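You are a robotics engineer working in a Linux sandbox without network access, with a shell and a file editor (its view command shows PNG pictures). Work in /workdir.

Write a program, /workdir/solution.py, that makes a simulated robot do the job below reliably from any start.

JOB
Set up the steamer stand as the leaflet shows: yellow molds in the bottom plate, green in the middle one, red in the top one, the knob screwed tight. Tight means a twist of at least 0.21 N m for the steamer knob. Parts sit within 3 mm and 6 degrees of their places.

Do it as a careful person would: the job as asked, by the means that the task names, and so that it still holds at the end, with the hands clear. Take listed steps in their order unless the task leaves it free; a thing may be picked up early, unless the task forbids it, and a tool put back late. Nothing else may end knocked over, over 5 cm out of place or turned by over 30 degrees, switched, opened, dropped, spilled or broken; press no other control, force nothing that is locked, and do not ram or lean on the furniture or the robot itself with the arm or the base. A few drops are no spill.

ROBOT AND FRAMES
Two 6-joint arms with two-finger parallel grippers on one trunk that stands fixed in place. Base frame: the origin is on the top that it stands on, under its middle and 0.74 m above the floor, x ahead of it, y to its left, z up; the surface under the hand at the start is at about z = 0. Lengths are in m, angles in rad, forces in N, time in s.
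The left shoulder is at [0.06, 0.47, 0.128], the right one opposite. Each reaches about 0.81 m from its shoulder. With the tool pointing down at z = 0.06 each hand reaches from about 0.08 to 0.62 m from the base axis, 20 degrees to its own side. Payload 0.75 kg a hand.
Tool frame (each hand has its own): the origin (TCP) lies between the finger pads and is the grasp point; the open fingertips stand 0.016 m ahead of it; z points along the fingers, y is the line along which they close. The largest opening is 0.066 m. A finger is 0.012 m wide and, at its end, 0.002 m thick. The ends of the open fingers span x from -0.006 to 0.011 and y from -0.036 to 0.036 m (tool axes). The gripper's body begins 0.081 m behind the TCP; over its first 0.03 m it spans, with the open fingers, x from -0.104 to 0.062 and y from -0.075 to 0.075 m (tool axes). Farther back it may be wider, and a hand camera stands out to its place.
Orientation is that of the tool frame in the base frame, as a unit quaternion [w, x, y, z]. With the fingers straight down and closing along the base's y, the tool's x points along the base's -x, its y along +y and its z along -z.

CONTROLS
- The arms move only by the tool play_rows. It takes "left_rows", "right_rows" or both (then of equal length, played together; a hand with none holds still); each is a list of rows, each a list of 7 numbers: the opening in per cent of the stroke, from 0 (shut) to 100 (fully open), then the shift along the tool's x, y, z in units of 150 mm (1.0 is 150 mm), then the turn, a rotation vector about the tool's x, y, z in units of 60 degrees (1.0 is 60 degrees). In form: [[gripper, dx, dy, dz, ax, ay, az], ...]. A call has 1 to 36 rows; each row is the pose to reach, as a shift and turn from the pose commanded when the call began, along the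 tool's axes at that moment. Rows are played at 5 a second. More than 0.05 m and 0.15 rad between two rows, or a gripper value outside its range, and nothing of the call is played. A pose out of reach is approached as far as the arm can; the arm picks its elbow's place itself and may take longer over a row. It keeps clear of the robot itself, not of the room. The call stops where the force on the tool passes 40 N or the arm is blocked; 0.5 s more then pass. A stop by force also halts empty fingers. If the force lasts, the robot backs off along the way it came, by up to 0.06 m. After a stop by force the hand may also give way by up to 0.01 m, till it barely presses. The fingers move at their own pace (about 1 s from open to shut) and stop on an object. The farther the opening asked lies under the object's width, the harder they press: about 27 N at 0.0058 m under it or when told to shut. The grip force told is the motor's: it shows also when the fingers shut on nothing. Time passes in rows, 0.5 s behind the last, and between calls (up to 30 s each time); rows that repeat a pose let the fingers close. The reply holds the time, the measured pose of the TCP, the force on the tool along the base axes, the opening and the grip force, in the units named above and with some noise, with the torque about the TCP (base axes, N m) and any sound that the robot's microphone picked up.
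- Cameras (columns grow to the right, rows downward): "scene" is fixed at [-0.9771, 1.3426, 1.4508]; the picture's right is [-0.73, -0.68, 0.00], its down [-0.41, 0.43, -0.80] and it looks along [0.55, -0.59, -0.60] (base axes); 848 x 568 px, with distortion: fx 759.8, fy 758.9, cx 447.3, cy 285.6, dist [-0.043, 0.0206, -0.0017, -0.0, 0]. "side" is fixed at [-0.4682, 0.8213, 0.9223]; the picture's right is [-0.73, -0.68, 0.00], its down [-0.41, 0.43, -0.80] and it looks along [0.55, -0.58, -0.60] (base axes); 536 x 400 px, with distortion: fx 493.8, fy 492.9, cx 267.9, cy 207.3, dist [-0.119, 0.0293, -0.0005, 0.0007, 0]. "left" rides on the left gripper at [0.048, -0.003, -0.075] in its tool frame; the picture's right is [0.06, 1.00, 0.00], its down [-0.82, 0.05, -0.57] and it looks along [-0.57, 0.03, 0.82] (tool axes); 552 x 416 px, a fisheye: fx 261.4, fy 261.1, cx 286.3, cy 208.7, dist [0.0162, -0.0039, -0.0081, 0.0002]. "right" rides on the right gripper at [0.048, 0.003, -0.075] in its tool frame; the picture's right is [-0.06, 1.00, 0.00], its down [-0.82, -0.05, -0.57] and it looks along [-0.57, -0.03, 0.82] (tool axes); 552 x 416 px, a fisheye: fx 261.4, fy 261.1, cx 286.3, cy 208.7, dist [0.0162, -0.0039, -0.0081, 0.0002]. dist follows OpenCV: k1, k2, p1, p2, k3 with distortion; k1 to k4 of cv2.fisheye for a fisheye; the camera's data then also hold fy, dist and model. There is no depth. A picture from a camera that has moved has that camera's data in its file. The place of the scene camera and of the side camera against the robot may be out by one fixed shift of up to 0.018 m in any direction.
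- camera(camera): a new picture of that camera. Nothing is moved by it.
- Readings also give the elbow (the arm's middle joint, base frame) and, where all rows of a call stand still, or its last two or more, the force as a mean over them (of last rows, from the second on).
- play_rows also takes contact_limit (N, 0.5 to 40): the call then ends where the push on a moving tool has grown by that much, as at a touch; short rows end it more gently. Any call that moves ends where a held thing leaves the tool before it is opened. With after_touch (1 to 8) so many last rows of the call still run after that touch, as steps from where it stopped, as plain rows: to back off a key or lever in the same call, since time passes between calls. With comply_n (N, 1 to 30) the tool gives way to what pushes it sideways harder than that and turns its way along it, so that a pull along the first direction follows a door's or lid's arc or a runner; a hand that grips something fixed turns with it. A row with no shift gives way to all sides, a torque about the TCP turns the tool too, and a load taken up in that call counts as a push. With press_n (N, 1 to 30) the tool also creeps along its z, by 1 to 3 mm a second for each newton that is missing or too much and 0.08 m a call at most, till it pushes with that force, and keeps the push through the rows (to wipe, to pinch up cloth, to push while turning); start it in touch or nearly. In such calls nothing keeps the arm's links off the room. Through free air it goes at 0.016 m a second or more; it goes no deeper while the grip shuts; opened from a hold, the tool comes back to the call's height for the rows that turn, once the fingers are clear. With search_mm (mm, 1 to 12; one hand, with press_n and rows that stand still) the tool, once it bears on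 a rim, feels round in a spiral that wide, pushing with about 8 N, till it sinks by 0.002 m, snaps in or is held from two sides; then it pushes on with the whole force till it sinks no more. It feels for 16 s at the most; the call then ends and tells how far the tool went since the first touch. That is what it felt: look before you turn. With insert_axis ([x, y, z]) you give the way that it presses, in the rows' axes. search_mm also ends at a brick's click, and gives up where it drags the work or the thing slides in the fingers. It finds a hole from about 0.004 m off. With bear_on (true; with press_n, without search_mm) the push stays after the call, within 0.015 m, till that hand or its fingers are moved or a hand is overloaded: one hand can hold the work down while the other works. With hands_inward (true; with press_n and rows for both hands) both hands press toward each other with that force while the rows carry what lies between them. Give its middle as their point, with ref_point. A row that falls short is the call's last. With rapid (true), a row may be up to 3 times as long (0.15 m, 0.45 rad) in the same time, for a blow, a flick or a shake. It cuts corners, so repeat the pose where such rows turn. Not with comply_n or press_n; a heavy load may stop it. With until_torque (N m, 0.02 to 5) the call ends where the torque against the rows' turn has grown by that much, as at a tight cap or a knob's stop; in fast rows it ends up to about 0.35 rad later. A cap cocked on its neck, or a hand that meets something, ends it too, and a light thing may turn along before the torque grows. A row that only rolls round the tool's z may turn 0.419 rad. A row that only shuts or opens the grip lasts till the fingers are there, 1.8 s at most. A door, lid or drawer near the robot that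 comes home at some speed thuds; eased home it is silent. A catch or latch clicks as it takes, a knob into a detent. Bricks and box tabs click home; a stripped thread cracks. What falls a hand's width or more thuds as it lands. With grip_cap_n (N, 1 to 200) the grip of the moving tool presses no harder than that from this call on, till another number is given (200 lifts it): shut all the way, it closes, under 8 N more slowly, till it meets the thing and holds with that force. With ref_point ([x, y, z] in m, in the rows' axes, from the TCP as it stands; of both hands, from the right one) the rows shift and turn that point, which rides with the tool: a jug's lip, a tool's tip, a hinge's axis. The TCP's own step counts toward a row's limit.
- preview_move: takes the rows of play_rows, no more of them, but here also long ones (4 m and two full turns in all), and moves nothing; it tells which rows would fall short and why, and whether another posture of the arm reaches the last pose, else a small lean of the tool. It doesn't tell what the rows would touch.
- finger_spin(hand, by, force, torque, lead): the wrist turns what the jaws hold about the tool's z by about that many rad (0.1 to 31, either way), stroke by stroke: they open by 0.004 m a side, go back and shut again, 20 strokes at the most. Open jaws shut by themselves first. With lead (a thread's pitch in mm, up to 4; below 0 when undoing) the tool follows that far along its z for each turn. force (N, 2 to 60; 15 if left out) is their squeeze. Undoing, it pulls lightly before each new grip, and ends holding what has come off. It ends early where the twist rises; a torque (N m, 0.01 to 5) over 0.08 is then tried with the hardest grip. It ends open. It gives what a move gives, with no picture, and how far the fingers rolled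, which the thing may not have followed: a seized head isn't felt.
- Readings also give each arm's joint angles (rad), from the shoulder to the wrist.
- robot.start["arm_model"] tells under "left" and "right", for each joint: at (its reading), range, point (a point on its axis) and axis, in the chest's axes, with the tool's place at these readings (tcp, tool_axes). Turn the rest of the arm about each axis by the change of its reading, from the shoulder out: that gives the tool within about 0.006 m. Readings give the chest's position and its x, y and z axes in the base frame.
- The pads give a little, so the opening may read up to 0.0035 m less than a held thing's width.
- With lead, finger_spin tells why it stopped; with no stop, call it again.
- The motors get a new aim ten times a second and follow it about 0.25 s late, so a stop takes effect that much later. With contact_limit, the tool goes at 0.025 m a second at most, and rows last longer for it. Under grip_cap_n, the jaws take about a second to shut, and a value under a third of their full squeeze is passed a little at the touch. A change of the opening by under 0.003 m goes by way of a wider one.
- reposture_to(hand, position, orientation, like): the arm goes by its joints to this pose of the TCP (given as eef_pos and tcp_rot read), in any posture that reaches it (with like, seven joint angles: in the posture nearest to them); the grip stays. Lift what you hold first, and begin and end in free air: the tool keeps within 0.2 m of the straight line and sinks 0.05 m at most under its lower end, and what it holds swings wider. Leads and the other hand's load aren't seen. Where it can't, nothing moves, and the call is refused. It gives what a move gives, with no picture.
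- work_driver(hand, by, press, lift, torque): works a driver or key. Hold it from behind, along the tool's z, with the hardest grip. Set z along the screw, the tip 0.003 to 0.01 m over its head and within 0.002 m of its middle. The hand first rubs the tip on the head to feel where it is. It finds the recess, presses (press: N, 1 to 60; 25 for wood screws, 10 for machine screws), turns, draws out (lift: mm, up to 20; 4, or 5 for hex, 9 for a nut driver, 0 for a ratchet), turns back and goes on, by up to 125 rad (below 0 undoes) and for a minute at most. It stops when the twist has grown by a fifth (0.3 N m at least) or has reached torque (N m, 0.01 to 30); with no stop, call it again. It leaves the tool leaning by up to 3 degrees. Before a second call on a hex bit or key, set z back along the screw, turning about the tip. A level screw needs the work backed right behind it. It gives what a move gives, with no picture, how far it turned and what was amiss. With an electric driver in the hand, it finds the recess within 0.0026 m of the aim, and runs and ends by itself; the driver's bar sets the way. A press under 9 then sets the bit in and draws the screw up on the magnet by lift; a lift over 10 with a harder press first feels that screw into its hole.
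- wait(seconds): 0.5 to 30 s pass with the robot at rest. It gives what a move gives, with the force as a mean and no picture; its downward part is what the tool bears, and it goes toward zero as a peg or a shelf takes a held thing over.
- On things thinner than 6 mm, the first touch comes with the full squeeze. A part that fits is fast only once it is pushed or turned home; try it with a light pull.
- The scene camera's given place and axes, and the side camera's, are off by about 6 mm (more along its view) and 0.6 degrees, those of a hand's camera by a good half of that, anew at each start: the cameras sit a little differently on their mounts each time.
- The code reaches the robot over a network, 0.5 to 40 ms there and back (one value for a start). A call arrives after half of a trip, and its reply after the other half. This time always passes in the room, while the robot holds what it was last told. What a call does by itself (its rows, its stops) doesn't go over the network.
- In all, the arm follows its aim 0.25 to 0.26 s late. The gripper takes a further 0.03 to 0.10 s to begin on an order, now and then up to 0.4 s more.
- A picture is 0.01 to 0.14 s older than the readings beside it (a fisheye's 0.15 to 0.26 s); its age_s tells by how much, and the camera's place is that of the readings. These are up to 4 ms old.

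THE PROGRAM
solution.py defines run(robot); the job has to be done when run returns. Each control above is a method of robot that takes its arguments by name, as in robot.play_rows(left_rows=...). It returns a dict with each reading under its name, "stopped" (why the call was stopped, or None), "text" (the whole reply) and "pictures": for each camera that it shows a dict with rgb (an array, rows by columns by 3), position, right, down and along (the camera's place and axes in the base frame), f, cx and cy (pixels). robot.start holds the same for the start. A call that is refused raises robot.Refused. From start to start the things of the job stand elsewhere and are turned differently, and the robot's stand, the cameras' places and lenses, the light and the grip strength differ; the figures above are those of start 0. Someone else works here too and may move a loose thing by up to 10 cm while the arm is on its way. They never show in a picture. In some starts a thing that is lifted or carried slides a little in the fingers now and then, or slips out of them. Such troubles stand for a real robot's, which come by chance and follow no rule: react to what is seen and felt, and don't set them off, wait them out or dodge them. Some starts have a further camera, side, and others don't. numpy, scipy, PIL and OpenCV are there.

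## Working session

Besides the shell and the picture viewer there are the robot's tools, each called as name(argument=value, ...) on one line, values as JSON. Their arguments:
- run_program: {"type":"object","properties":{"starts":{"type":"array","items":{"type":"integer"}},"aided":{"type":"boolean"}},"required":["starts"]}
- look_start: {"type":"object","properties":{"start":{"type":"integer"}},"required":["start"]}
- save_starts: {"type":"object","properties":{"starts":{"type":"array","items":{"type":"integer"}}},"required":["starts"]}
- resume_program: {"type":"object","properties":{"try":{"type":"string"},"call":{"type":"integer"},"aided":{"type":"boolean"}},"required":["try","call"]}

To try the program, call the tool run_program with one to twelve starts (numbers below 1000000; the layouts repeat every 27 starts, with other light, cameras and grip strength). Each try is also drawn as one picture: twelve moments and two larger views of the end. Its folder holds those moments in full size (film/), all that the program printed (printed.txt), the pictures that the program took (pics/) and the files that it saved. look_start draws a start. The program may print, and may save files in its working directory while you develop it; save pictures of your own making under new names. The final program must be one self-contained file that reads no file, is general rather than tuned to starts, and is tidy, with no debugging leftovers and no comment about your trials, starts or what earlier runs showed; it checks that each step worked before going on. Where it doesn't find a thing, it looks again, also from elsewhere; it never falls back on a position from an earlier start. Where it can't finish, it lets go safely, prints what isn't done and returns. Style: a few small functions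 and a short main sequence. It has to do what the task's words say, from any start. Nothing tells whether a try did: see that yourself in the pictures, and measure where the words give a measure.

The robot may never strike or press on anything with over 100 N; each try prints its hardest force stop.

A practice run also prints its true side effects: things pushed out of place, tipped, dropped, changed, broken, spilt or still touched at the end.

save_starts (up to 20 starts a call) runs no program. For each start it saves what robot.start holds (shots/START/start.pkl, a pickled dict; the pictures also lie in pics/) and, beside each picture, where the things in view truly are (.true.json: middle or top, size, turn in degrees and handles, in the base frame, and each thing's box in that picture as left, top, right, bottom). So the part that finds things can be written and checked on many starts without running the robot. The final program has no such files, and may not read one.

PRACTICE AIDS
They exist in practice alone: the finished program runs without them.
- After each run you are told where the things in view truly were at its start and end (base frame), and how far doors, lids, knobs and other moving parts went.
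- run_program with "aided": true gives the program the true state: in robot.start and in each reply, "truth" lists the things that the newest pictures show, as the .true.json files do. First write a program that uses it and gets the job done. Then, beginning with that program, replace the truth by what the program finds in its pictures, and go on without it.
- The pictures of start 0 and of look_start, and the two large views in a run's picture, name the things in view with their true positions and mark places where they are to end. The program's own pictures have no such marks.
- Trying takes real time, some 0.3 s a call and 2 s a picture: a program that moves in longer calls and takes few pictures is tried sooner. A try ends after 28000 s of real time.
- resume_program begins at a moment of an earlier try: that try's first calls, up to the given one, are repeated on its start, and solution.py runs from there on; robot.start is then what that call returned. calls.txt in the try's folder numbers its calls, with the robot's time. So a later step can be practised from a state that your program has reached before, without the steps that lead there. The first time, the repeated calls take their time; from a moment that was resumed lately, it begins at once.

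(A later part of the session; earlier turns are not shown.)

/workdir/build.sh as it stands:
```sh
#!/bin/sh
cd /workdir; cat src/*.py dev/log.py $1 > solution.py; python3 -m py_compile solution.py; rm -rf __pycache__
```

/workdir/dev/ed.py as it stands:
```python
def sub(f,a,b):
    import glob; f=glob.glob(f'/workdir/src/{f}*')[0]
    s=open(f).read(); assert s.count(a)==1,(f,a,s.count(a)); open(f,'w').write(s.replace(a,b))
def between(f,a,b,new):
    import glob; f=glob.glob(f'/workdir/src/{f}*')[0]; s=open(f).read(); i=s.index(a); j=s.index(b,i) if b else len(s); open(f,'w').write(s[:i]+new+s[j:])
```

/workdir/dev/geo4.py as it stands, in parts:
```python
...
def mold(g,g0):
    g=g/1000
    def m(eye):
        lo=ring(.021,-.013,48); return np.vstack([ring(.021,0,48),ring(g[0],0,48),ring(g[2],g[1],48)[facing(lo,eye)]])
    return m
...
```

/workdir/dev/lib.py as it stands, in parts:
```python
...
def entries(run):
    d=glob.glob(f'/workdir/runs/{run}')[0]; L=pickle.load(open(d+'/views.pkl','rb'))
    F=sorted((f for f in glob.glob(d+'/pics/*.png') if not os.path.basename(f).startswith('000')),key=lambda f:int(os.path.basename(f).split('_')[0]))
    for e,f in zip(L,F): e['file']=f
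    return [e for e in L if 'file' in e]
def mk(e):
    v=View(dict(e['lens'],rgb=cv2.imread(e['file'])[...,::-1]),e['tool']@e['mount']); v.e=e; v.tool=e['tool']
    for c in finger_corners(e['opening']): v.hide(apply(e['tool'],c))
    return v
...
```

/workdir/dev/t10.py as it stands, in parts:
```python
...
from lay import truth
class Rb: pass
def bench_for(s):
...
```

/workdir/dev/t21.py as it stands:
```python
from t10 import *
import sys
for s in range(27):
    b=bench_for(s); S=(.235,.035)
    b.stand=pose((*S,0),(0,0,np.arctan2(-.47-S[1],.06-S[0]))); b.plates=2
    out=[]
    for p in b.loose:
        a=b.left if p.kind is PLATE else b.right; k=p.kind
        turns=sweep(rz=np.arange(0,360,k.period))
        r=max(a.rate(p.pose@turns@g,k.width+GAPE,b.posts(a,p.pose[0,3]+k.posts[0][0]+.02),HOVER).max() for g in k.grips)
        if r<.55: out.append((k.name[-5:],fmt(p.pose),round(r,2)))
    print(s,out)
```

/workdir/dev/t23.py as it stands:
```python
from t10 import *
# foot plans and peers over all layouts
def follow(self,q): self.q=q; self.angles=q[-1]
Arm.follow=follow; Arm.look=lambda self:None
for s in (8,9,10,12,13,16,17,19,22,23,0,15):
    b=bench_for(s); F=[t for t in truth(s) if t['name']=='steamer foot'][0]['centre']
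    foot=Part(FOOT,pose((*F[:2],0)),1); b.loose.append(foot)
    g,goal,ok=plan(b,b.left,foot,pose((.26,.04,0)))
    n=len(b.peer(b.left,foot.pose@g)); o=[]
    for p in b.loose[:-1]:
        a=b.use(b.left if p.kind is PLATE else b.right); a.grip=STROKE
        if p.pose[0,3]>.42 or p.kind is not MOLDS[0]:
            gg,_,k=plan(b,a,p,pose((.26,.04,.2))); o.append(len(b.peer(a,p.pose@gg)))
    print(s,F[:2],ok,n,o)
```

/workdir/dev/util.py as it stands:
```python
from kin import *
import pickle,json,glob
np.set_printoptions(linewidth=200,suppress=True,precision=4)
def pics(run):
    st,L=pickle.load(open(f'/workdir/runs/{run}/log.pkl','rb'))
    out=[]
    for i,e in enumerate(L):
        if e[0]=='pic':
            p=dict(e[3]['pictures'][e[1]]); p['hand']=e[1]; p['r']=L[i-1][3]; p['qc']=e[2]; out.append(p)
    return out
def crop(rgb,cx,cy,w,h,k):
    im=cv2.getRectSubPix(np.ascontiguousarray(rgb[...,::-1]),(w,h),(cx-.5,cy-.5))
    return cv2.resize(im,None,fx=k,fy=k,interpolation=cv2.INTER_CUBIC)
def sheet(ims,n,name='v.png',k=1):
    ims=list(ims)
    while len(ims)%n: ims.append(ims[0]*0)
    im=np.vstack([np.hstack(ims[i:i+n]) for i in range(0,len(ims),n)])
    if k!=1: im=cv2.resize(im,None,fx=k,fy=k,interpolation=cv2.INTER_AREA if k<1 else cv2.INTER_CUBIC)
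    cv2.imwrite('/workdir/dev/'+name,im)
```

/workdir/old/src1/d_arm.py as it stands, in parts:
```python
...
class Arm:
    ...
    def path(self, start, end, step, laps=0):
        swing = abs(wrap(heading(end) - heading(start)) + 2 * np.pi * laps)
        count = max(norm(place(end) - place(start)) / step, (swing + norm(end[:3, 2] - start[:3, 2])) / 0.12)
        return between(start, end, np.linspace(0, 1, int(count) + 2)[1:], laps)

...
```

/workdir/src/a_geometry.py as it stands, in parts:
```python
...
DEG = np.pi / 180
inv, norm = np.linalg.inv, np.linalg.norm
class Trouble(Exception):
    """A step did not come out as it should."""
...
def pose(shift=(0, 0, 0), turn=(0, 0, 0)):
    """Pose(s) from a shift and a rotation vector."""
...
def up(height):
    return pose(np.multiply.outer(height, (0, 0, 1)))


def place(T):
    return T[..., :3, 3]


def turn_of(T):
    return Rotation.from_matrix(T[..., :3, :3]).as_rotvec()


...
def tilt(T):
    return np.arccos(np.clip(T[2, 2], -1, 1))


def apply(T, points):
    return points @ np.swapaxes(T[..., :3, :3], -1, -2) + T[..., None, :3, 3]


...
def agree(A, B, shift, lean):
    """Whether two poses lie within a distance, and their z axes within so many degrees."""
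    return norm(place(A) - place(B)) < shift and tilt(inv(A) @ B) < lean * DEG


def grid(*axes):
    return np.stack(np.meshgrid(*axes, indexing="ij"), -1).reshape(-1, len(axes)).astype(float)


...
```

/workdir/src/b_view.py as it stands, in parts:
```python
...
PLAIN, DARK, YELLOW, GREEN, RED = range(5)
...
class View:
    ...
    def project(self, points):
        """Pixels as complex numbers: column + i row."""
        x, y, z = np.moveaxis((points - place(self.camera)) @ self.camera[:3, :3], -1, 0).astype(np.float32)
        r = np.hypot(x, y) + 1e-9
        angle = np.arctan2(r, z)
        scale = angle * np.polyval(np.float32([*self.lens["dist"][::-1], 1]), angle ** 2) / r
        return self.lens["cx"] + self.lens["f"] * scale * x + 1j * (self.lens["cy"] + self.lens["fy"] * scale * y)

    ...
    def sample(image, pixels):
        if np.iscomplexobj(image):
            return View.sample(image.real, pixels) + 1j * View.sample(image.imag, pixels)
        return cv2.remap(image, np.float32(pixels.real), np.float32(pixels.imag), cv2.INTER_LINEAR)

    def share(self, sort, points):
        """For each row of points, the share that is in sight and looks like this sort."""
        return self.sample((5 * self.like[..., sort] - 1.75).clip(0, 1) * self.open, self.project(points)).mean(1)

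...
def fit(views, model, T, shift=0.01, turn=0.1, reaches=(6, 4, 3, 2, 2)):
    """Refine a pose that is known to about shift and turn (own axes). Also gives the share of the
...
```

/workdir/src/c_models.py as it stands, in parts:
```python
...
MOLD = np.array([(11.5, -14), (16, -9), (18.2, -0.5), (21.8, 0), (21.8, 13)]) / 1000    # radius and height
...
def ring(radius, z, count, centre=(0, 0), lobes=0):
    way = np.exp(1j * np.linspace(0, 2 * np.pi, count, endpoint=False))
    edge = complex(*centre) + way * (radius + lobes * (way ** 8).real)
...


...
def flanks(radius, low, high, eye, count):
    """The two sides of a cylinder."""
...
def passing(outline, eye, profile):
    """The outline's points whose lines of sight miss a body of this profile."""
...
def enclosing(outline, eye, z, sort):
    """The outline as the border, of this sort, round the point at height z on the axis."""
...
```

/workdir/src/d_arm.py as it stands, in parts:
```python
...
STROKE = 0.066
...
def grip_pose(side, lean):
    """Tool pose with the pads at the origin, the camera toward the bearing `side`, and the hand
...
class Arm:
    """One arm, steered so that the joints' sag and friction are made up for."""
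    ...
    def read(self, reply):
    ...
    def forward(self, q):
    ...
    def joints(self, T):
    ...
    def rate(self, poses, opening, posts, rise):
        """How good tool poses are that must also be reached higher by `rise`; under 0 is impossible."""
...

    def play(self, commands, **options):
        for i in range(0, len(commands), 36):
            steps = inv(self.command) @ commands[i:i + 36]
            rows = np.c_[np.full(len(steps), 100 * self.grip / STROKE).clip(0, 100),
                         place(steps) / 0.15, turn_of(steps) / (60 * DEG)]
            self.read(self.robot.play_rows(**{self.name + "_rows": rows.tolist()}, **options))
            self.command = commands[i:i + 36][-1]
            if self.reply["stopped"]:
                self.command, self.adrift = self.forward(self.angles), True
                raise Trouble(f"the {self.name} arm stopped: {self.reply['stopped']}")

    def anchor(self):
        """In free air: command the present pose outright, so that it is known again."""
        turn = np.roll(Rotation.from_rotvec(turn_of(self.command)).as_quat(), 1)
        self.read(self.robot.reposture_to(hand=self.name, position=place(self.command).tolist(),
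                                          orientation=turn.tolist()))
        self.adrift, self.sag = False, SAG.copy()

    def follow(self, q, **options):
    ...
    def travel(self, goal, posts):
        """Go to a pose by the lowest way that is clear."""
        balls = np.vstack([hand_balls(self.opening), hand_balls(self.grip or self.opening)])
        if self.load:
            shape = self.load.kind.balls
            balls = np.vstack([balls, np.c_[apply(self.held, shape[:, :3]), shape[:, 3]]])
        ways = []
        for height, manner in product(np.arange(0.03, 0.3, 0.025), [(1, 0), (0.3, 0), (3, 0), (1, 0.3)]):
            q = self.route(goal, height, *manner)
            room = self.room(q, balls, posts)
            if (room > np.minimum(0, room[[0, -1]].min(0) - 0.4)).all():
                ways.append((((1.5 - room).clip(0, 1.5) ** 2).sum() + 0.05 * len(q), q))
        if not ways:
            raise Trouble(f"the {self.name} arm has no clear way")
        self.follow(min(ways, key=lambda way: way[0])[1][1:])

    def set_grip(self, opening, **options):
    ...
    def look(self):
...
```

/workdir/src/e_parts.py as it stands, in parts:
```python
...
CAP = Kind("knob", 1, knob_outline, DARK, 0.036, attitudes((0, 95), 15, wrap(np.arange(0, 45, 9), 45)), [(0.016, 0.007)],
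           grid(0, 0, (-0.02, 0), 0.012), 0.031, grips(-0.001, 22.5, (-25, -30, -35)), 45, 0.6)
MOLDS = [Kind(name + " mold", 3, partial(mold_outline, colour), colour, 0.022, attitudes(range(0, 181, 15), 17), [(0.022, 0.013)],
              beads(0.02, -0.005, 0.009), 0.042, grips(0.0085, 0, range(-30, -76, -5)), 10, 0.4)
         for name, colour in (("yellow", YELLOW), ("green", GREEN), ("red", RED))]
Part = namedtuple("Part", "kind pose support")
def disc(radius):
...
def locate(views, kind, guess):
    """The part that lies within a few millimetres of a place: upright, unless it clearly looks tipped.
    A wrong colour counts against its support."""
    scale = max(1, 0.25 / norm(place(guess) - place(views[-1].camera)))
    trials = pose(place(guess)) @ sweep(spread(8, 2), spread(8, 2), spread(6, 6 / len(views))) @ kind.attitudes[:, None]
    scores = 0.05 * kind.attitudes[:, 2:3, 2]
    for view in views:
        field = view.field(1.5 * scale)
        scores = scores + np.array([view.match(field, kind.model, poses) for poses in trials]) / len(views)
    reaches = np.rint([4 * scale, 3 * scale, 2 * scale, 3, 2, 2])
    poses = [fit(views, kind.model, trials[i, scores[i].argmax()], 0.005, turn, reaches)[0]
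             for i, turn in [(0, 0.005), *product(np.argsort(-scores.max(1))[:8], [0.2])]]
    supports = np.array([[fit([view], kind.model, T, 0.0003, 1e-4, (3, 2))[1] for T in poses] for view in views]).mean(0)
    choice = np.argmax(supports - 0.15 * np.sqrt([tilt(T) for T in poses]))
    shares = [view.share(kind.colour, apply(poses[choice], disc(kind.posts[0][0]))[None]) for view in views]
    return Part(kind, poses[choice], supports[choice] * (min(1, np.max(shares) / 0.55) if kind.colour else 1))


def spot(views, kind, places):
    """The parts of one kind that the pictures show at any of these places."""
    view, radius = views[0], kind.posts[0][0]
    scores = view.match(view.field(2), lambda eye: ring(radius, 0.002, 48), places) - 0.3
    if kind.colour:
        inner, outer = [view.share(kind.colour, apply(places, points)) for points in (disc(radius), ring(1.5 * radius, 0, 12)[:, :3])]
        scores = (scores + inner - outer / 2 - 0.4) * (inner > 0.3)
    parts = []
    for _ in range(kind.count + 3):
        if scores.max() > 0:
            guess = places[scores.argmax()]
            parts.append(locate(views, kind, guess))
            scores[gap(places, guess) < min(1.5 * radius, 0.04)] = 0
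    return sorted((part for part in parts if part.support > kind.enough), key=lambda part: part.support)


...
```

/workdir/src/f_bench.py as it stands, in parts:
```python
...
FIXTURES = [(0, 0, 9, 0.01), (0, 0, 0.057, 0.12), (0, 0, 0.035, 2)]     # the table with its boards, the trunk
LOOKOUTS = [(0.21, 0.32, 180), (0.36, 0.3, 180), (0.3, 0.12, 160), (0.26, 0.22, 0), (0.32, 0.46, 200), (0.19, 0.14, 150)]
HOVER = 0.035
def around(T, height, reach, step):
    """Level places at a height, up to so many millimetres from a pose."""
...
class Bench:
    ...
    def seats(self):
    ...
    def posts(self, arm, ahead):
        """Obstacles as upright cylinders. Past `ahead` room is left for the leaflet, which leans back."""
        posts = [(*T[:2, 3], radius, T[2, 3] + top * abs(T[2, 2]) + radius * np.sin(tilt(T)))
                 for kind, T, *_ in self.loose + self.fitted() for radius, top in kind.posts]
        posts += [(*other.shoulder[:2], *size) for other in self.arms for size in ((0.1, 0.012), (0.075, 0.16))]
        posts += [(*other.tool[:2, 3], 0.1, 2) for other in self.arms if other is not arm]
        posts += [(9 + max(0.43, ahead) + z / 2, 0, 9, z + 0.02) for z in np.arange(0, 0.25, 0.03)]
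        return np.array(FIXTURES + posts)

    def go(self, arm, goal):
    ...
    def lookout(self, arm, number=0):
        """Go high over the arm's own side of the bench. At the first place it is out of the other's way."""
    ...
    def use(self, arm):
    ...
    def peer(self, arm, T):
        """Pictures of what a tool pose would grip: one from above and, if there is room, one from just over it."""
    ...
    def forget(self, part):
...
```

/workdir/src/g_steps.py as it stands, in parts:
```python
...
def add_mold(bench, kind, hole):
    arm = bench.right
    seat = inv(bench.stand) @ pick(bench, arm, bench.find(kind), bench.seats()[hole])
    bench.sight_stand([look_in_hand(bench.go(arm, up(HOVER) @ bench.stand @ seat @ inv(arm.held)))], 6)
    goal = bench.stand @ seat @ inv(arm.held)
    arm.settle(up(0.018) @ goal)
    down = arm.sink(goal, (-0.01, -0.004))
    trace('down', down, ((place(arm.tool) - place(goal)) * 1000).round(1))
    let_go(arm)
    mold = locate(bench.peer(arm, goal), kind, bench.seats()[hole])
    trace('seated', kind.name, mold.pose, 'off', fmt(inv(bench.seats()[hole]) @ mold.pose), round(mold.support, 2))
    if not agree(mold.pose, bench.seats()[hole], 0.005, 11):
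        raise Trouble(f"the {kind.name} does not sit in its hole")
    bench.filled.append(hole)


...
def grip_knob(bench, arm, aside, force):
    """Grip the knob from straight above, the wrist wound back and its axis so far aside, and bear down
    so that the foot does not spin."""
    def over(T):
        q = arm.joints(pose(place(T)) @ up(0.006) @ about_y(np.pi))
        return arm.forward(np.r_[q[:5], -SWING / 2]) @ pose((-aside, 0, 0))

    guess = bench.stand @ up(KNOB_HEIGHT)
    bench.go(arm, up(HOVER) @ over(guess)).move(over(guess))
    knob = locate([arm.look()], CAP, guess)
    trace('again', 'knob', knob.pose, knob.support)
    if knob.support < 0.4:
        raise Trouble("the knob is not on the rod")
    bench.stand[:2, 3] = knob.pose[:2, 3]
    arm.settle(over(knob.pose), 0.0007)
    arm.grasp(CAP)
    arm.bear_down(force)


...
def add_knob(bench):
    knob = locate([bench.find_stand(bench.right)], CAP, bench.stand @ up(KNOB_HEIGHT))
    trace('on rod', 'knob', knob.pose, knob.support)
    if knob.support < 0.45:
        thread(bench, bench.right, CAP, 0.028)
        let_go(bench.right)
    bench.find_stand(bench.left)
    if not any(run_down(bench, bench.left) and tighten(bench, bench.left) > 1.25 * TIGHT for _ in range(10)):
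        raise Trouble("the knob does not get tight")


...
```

View /workdir/dev/v.png

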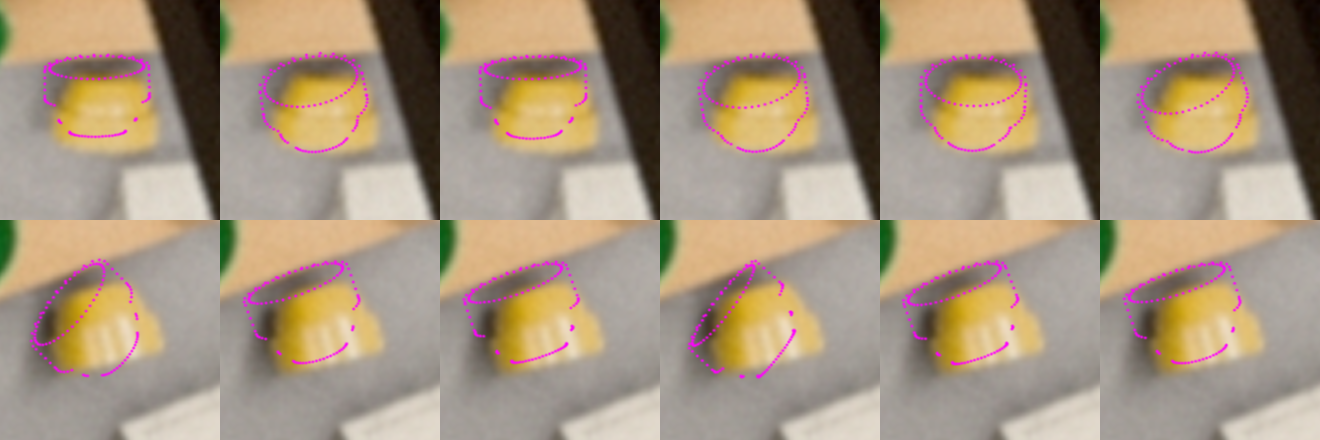

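```bash
cd /workdir/dev; cat > t28.py <<'E'
# regression of locate for molds: close pairs, seat checks and far views of tipped molds
from lib import *
import lib,sys
from multiprocessing import Pool
K={k.name:k for k in MOLDS}
def cases():
    C=[]; rng=np.random.default_rng(0)
    for d in sorted(glob.glob('../runs/018*')+glob.glob('../runs/022*')+glob.glob('../runs/015*')):
        n=os.path.basename(d); E=entries(n); keys=set()
        for i,e in enumerate(E):
            if not e['truth']: continue
            M=[t for t in e['truth'] if t['name']=='batter mold']
            for tag,name,T in e['marks']:
                if name in K and tag in('again','seated') and E[i-1]['tag']==e['tag'] and not E[i-1]['marks']:
                    t=min(M,key=lambda t:norm(t['centre']-place(T)))
                    if norm(t['centre']-place(T))>.02: continue
                    if t['tilt']<5 and rng.random()>(.6 if '37' in n else .15): continue
                    g=pose(place(T)*(1,1,0)+(0,0,t['centre'][2]-.001)+rng.normal(0,.0015,3))
                    C.append((n,i,tag+('T' if t['tilt']>5 else ''),[E[i-1],e] if tag=='again' else [e,E[i-1]],K[name].colour,g,t))
            if abs(e['tool'][1,3])>.11 and e['tool'][2,3]>.23 and e['offsets'].any() and not e['load']:
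                key=tuple(np.round(place(e['tool'])[:2]/.05))
                if key in keys: continue
                keys.add(key); v=None
                for t in M:
                    if t['centre'][2]<.026 and (t['tilt']>5 or rng.random()<.15):
                        v=v or mk(e); c=np.array(t['centre'])
                        if v.sample(v.open,v.project(c+ring(.028,0,16)[:,:3])[None]).min() and norm(c-place(v.camera))<.45:
                            col=2+np.argmax([v.share(k,c+disc(.02)[None])[0] for k in (2,3,4)]+np.array([.01,0,0]))
                            C.append((n,i,'far'+('T' if t['tilt']>5 else ''),[e],col,pose(c),t))
    return C
def job(c):
    n,i,tag,es,col,g,t=c; V=[mk(e) for e in es]; k=MOLDS[col-2]._replace(model=partial(lib.mold_outline,col),enough=0,count=-2)
    if 'far' in tag:
        P=lib.spot(V,k,around(g,.022,24,4))
        if not P: return n,i,tag,col,99,0,0,0
        p=P[-1]
    else: p=lib.locate(V,k,g)
    return n,i,tag,col,tilt(p.pose)/DEG-t['tilt'],1000*(p.pose[2,3]-t['centre'][2]),1000*norm((place(p.pose)-t['centre'])[:2]),p.support
def main(only=''):
    if not os.path.exists('c28.pkl'): pickle.dump(cases(),open('c28.pkl','wb'))
    R=Pool(2).map(job,[c for c in pickle.load(open('c28.pkl','rb')) if only in c[2]],2)
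    for tag in sorted({r[2] for r in R}):
        A=np.array([r[4:] for r in R if r[2]==tag]); print(tag,len(A),'tilt',np.percentile(abs(A[:,0]),(50,90,100)).round(1),'z',np.percentile(A[:,1],(0,50,100)).round(1),'sup',np.percentile(A[:,3],(0,10,50)).round(2))
    print(*[f'{r[0][1:3]}.{r[0][9:]}:{r[1]} {r[2]} c{r[3]} {r[4]:.0f} {r[7]:.2f};' for r in R if abs(r[4])>(15 if 'far' in r[2] else 7) or r[7]<.4])
if __name__=='__main__': main()
E
export OMP_NUM_THREADS=1; time python3 t28.py; cat > v1.py <<'E'
from t28 import *
def mo(colour, eye):
    body = np.vstack([ring(r, z, 48) for r, z in MOLD] + [flanks(0.0218, 0, 0.013, eye, 5)])
    mouth = ring(0.0198, 0.013, int(48*np.clip(2*(eye[2]-.013)/norm(eye),0,1)))
    return np.vstack([enclosing(body[passing(body, eye, MOLD)], eye, 0.003, colour), enclosing(mouth, eye, 0.013, DARK)])
lib.mold_outline=mo; main()
E
time python3 v1.py
```

```text
again 51 tilt [ 1.   2.4 11.3] z [-11.4  -0.6   2.1] sup [0.45 0.5  0.65]
againT 32 tilt [1.1 2.4 4.8] z [-6.8 -0.3  2.7] sup [0.35 0.41 0.59]
far 43 tilt [ 2.7 19.4 60.4] z [-16.9  -8.5   1.5] sup [0.47 0.53 0.65]
farT 16 tilt [ 1.5 41.5 99. ] z [-12.2  -2.9   9.9] sup [0.   0.32 0.67]
seated 28 tilt [0.2 1.3 3.3] z [-4.7 -0.4  1.3] sup [0.42 0.49 0.64]
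seatedT 2 tilt [0.5 0.6 0.6] z [-0.2 -0.   0.2] sup [0.49 0.49 0.51]
15.14:19 far c2 27 0.78; 15.31:41 farT c2 -24 0.51; 15.31:79 again c2 11 0.48; 15.5:20 far c4 60 0.83; 15.5:58 againT c2 1 0.35; 15.5:69 againT c2 0 0.36; 15.5:79 againT c2 -0 0.39; 18.2:19 far c3 16 0.63; 18.31:22 farT c2 -24 0.53; 22.15:19 far c2 25 0.59; 22.15:20 farT c2 -59 0.13; 22.15:47 farT c2 99 0.00; 22.2:19 far c3 18 0.70; 22.28:19 far c3 21 0.61; 22.37:46 again c2 9 0.47; 22.8:20 far c3 20 0.63;
again 51 tilt [ 0.7  2.4 11. ] z [-5.8 -1.   2.2] sup [0.37 0.47 0.61]
againT 32 tilt [ 0.9 29.4 90.7] z [-10.4  -0.3   2.9] sup [0.31 0.39 0.51]
far 43 tilt [  2.5 136.3 158.7] z [-24.2 -10.1   0.8] sup [0.46 0.53 0.69]
farT 16 tilt [ 17.3 115.3 132.4] z [-8.1 -3.   2.5] sup [0.   0.44 0.7 ]
seated 28 tilt [0.1 1.8 8. ] z [-4.7 -0.3  1.3] sup [0.41 0.45 0.58]
seatedT 2 tilt [0.7 0.8 0.9] z [-0.5  0.   0.5] sup [0.48 0.48 0.49]
15.14:19 far c2 27 0.71; 15.14:20 farT c2 28 0.75; 15.31:41 farT c2 132 0.82; 15.31:71 againT c2 85 0.49; 15.31:79 again c2 8 0.46; 15.5:67 againT c2 1 0.39; 15.5:69 againT c2 -0 0.35; 15.9:20 farT c2 103 0.89; 15.9:107 againT c4 -24 0.31; 18.14:19 far c2 27 0.71; 18.2:19 far c3 152 0.89; 18.2:20 far c2 114 0.97; 18.31:22 farT c2 128 0.82; 18.31:49 againT c2 91 0.53; 18.31:51 againT c2 -24 0.31; 18.7:22 farT c3 75 0.84; 18.7:81 againT c3 64 0.59; 22.12:24 far c4 137 0.77; 22.12:25 far c3 116 0.86; 22.15:20 farT c2 -7 0.34; 22.15:20 far c3 137 0.85; 22.15:47 farT c2 99 0.00; 22.15:48 far c3 147 0.68; 22.2:19 far c3 133 0.81; 22.24:19 far c3 106 0.77; 22.24:20 farT c2 44 0.86; 22.24:113 again c4 11 0.43; 22.24:119 again c4 0 0.37; 22.24:121 again c4 9 0.47; 22.28:19 far c3 159 0.87; 22.28:19 farT c4 53 0.84; 22.37:50 seated c2 8 0.44; 22.37:114 againT c3 -30 0.46; 22.8:20 far c3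 18 0.55;
real	3m47.349s
user	6m57.272s
sys	0m5.726s

real	3m13.978s
user	6m16.008s
sys	0m3.843s
```

```bash
cd /workdir/dev; export OMP_NUM_THREADS=1; python3 - <<'E'
from ed import *
sub('e_',"np.max(shares) / 0.55","np.max(shares) / 0.45")
sub('e_',"45, 0.6)","45, 0.7)")
sub('e_',"for T in poses] for view in views]).mean(0)","for T in poses] for view in views]).prod(0) ** (1 / len(views))")
E
cat > v1.py <<'E'
from t28 import *
def mo(colour, eye):
    body = np.vstack([ring(r, z, 24 if z > 0 else 48) for r, z in MOLD] + [flanks(0.0218, 0, 0.013, eye, 5)])
    mouth = ring(0.0198, 0.013, 48) if eye[2] > 0.013+.1*norm(eye) else ring(0.002, 0, 32)
    return np.vstack([enclosing(body[passing(body, eye, MOLD)], eye, 0.003, colour), enclosing(mouth, eye, 0.013, DARK)])
def mo2(colour, eye):
    body = np.vstack([ring(r, z, 48) for r, z in MOLD] + [flanks(0.0218, 0, 0.013, eye, 5)])
    mouth = ring(0.0198, 0.013, 48) if eye[2] > 0.013+.1*norm(eye) else ring(0.002, 0, 48)
    rim = ring(0.0218, 0.013, 48 * int(eye[2] > 0.013+.1*norm(eye)))
    return np.vstack([enclosing(body[passing(body, eye, MOLD)], eye, 0.003, colour), enclosing(mouth, eye, 0.013, DARK), rim[~passing(rim, eye, MOLD)]])
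lib.mold_outline=mo; main()
lib.mold_outline=mo2; main()
E
time python3 v1.py
```

```text
again 51 tilt [ 1.1  3.  16.8] z [-11.4  -0.4   4.6] sup [0.4  0.49 0.64]
againT 32 tilt [ 1.4  4.6 29. ] z [-7.  -0.2  4.1] sup [0.19 0.32 0.58]
far 43 tilt [ 3.7 19.4 60.4] z [-16.9  -8.5   1.5] sup [0.47 0.53 0.65]
farT 16 tilt [ 2.6 39.  99. ] z [-12.2  -3.1   3.8] sup [0.   0.4  0.67]
seated 28 tilt [0.2 1.3 3.3] z [-4.7 -0.4  1.3] sup [0.4  0.48 0.64]
seatedT 2 tilt [0.5 0.6 0.6] z [-0.2 -0.   0.2] sup [0.38 0.39 0.41]
15.14:19 far c2 27 0.78; 15.31:41 farT c2 -24 0.51; 15.31:79 again c2 17 0.40; 15.31:87 seatedT c2 -0 0.38; 15.5:20 far c4 60 0.83; 15.5:54 againT c2 -0 0.30; 15.5:56 againT c2 -1 0.35; 15.5:58 againT c2 13 0.34; 15.5:67 againT c2 -4 0.25; 15.5:69 againT c2 -29 0.19; 15.5:79 againT c2 2 0.32; 18.2:19 far c3 16 0.63; 18.31:22 farT c2 -24 0.53; 18.7:83 againT c3 -2 0.35; 22.15:19 far c2 25 0.59; 22.15:20 farT c2 -6 0.29; 22.15:47 farT c2 99 0.00; 22.2:19 far c3 18 0.70; 22.24:119 again c4 8 0.46; 22.28:19 far c3 21 0.61; 22.28:19 farT c4 54 0.69; 22.37:46 again c2 9 0.47; 22.8:20 far c3 20 0.63;
again 51 tilt [ 0.6  2.4 16.8] z [-8.1 -0.8  4.7] sup [0.37 0.44 0.59]
againT 32 tilt [ 1.5 29.  62.7] z [-9.3 -0.1  3.3] sup [0.16 0.26 0.48]
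far 43 tilt [ 1.6  8.7 19.5] z [-19.7 -10.8   2.2] sup [0.42 0.5  0.59]
farT 16 tilt [ 4.4 37.9 99. ] z [-13.2  -2.6   4.8] sup [0.   0.32 0.63]
seated 28 tilt [0.2 1.8 7.3] z [-5.6 -0.3  1.7] sup [0.4  0.46 0.6 ]
seatedT 2 tilt [4.  5.4 5.8] z [-7.5 -4.2 -1. ] sup [0.34 0.34 0.35]
15.31:41 farT c2 -24 0.35; 15.31:79 again c2 17 0.43; 15.31:87 seatedT c2 -2 0.35; 15.5:20 far c4 20 0.63; 15.5:45 seatedT c2 -6 0.34; 15.5:54 againT c2 -30 0.20; 15.5:56 againT c2 -15 0.29; 15.5:58 againT c2 -4 0.35; 15.5:67 againT c2 -30 0.16; 15.5:69 againT c2 -29 0.19; 15.5:79 againT c2 -29 0.26; 15.5:81 againT c2 -1 0.35; 18.31:22 farT c2 -24 0.48; 18.7:83 againT c3 63 0.43; 22.12:25 far c3 18 0.58; 22.15:20 farT c2 -7 0.29; 22.15:46 far c3 18 0.65; 22.15:47 farT c2 99 0.00; 22.24:113 again c4 12 0.44; 22.24:119 again c4 2 0.37; 22.28:19 farT c4 52 0.71; 22.37:50 seated c2 7 0.49; 22.37:76 again c2 16 0.40;
real	5m40.689s
user	11m3.107s
sys	0m8.235s
```

```bash
cd /workdir; grep -h "on rod" runs/022*/trace.txt | awk '{printf "%s ",$NF}'; echo; grep -h "again knob" runs/022*/trace.txt | awk '{printf "%.2f ",$NF}'; echo; cd dev; python3 - <<'E'
from ed import *
between('e_',"    supports = np.array(","def spot(",'''    supports = np.array([[fit([view], kind.model, T, 0.0003, 1e-4, (3, 2))[1] for view in views] for T in poses])
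    choice = np.argmax(supports.mean(1) - 0.15 * np.sqrt([tilt(T) for T in poses]))
    share = max(view.share(kind.colour, apply(poses[choice], disc(kind.posts[0][0]))[None])[0] for view in views)
    support = min(supports[choice].mean(), 3 * supports[choice, -1])
    return Part(kind, poses[choice], support * (min(1, share / 0.45) if kind.colour else 1))


''')
sub('e_',"A wrong colour counts against its support.","A wrong colour, or missing from the last picture, counts against its support.")
sub('f_',"(0.3, 0.12, 160), (0.26, 0.22, 0), (0.32, 0.46, 200), (0.19, 0.14, 150)]","(0.3, 0.12, 160), (0.42, 0.32, 90), (0.42, 0.2, 20),\n            (0.26, 0.22, 0), (0.32, 0.46, 200), (0.19, 0.14, 150)]")
sub('g_',"    if not agree(mold.pose, bench.seats()[hole], 0.005, 11):","""    off = inv(bench.seats()[hole]) @ mold.pose
    if mold.support < 0.2 or norm(off[:2, 3]) > 0.005 or off[2, 3] + kind.posts[0][0] * tilt(off) > 0.005:""")
sub('g_',"knob.support < 0.4:","knob.support < 0.15:")
sub('g_',"knob.support < 0.45:","knob.support < 0.25:")
between('d_',"    def play(","    def anchor(",'''    def rows(self, commands):
        steps = inv(self.command) @ commands
        rows = np.c_[np.full(len(steps), 100 * min(1, self.grip / STROKE)), place(steps) / 0.15, turn_of(steps) / (60 * DEG)]
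        return {self.name + "_rows": rows.tolist()}

    def play(self, commands, **options):
        for i in range(0, len(commands), 36):
            self.read(self.robot.play_rows(**self.rows(commands[i:i + 36]), **options))
            self.command = commands[i:i + 36][-1]
            if self.reply["stopped"] or "out of reach" in self.reply["text"]:
                self.command, self.adrift = self.forward(self.angles), True
                raise Trouble(f"the {self.name} arm stopped: {self.reply['stopped'] or 'out of reach'}")

''')
sub('d_','''        if not ways:
            raise Trouble(f"the {self.name} arm has no clear way")
        self.follow(min(ways, key=lambda way: way[0])[1][1:])
''','''        for _, q in sorted(ways, key=lambda way: way[0]):
            samples = self.forward(q[::-1 - len(q) // 37][::-1] - self.offsets)
            if "every row is in reach" in self.robot.preview_move(**self.rows(samples))["text"]:
                return self.follow(q[1:])
        raise Trouble(f"the {self.name} arm has no clear way")
''')
sub('f_',"for size in ((0.1, 0.012), (0.075, 0.16))]","]")
sub('f_',"(*other.shoulder[:2], *size) for other in self.arms ]","(*other.shoulder[:2], 0.105, 0.19) for other in self.arms]")
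E
python3 - <<'E'
import pickle,re,collections
G=pickle.load(open('/workdir/runs/023_start0/guard.pkl','rb'))
print(collections.Counter(re.sub(r'[\d.]+','N',g[2])[:110] for g in G).most_common(8))
E
```

```text
0.0 0.0072 0.0 0.1 0.0 0.0 0.6552 0.6897 0.7841 0.8161 
0.83 0.94 0.74 0.75 0.70 0.82 0.75 0.82 0.86 0.87 0.81 0.74 0.66 0.70 0.83 0.86 0.84 0.82 0.81 0.71 0.75 0.81 0.74 0.78 0.77 0.89 0.82 0.82 0.94 0.80 0.79 0.79 0.81 0.83 0.72 0.82 0.75 0.77 0.50 0.72 0.67 0.23 0.67 0.34 0.72 0.26 0.70 0.24 0.62 0.33 
[('every row is in reach', 27), ("left hand would fall short: row N, N, N, N, N, N, N, N, N, N, N, N, N (row N: the arm would meet the robot's b", 19), ("left hand would fall short: row N, N, N, N, N, N, N, N, N, N, N (row N: the arm would meet the robot's body; s", 18), ("left hand would fall short: row N, N, N, N, N, N, N, N, N, N (row N: the arm would meet the robot's body; shor", 17), ("left hand would fall short: row N, N, N, N, N, N, N, N, N, N, N, N (row N: the arm would meet the robot's body", 17), ("left hand would fall short: row N, N, N, N, N, N, N, N, N, N, N, N, N, N (row N: the arm would meet the robot'", 16), ("left hand would fall short: row N, N, N, N, N, N (row N: the arm would meet the robot's body; short by N m and", 16), ('left hand would fall short: row N, N, N, N, N, N, N, N, N, N, N, N, N, N, N, N, N, N, N, N, N, N, N, N, N (row', 15)]
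```

```bash
cd /workdir/dev; python3 - <<'E'
from ed import *
between('f_',"    def peer(","    def forget(",'''    def peer(self, arm, T):
        """Two pictures of what a tool pose would grip: from above and, if there is room, from just over it."""
        tops = pose(place(up(0.06) @ T)) @ grip_pose(*grid(range(0, 360, 15), (-10, 5, 20)).T)
        hover, posts = up(HOVER) @ T, self.posts(arm, T[0, 3] + 0.04)
        ratings = arm.rate(tops, arm.grip, posts, 0.01) - 0.1 * norm(arm.joints(tops) - arm.joints(T), axis=1)
        top = tops[np.argmax(ratings + 0.3 * tops[:, 2, 0])]
        if agree(arm.tool, hover, 0.012, 5):
            return [arm.look(), self.go(arm, top).look()][::-1]
        if arm.rate(hover[None], arm.grip, posts, 0)[0] < 0:
            hover = tops[np.argmax(ratings - 0.3 * tops[:, :3, 0] @ top[:3, 0])]
        return [self.go(arm, goal).look() for goal in (top, hover)]

''')
E
cd ..; ./build.sh; cd dev; sed -i "s/^class Rb: pass/class Rb: preview_move=lambda s,**k:dict(text='every row is in reach' if len(*k.values())<37 else 1\/0)/" t10.py; (python3 t21.py | grep -v '\[\]'; python3 t23.py ) & python3 t20.py 5; wait; python3 - <<'E'
from t10 import *
def follow(self,q): self.q=q; self.angles=q[-1]
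Arm.follow=follow
b=bench_for(0); b.stand=pose((.25,.05,0)); b.plates=3
for a in b.arms:
    for n in range(len(LOOKOUTS)):
        b.lookout(b.use(a),n); print(n,place(a.tool).round(2),a.angles.round(1),end='; ')
E
```

```text
9 [('plate', '[222. 427.  13.] t[0. 0.] h3.0', np.float64(0.43))]
10 [('plate', '[211. 444.  13.] t[0. 0.] h93.0', np.float64(0.36))]
10 plate 0/0 True [-0.64  0.05 36.    0.11  0.09] 0 [0.06 0.47 0.1  0.19] [ 0.2  1.5 -2.9] [-0.4 -0.1  2.3  0.2  1.5 -2.8] [ 0.   0.9 -0.1]
15 yellow mold impossible
154 [[-0.64  0.    7.    0.    0.05]
 [ 1.12  0.   11.    0.03  0.07]
 [ 1.73  0.   24.5   0.11  0.14]
 [ 5.43  0.36 36.    0.11  0.16]
 [ 5.7   7.86 41.    0.11  0.16]]
8 [0.391, 0.038] True 2 [2, 2, 2, 2]
9 [0.319, -0.005] True 2 [2, 2, 2, 2, 2, 2]
10 [0.349, -0.003] True 2 [2, 2, 2, 2, 2, 2]
12 [0.407, -0.057] True 2 [2, 2, 2, 2, 2]
13 [0.388, 0.033] True 2 [2, 2, 2, 2]
16 [0.358, -0.009] True 2 [2, 2, 2, 2, 2]
17 [0.319, 0.012] True 2 [2, 2, 2, 2, 2]
19 [0.381, 0.074] True 2 [2, 2, 2, 2]
22 [0.344, 0.046] True 2 [2, 2, 2, 2]
23 [0.357, -0.031] True 2 [2, 2, 2, 2]
0 [0.223, 0.068] True 2 [2, 2, 2, 2]
15 [0.158, 0.048] True 2 [2, 2, 2, 2, 2]
0 [0.21 0.32 0.25] [-0.8 -0.5  2.   0.   1.6 -0.8]; 1 [0.36 0.3  0.24] [-0.5 -0.   1.6  0.   1.6 -0.5]; 2 [0.3  0.12 0.24] [-1.   0.2  1.2  0.   1.7 -0.6]; 3 [0.42 0.32 0.24] [-0.4  0.1  1.4 -0.   1.7  1.2]; 4 [0.42 0.2  0.24] [-0.7  0.3  1.1 -0.   1.7  2.1]; 5 [0.26 0.22 0.25] [-0.9 -0.1  1.7 -0.   1.6  2.2]; 6 [0.32 0.46 0.25] [-0.  -0.3  1.8  0.   1.6 -0.4]; 7 [0.19 0.14 0.25] [-1.2 -0.   1.5  0.   1.6 -0.7]; 0 [ 0.21 -0.32  0.25] [ 0.8 -0.5  2.  -0.   1.6  0.8]; 1 [ 0.36 -0.3   0.25] [ 0.5 -0.   1.6 -0.   1.6  0.5]; 2 [ 0.3  -0.12  0.24] [ 1.   0.2  1.2 -0.   1.7  0.6]; 3 [ 0.42 -0.32  0.24] [ 0.4  0.1  1.4  0.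   1.7 -1.2]; 4 [ 0.42 -0.2   0.24] [ 0.7  0.3  1.1  0.   1.7 -2.1]; 5 [ 0.26 -0.22  0.24] [ 0.9 -0.1  1.7  0.   1.6 -2.2]; 6 [ 0.32 -0.46  0.25] [ 0.  -0.3  1.8 -0.   1.6  0.4]; 7 [ 0.19 -0.14  0.24] [ 1.2 -0.   1.5 -0.   1.6  0.7]; 
```

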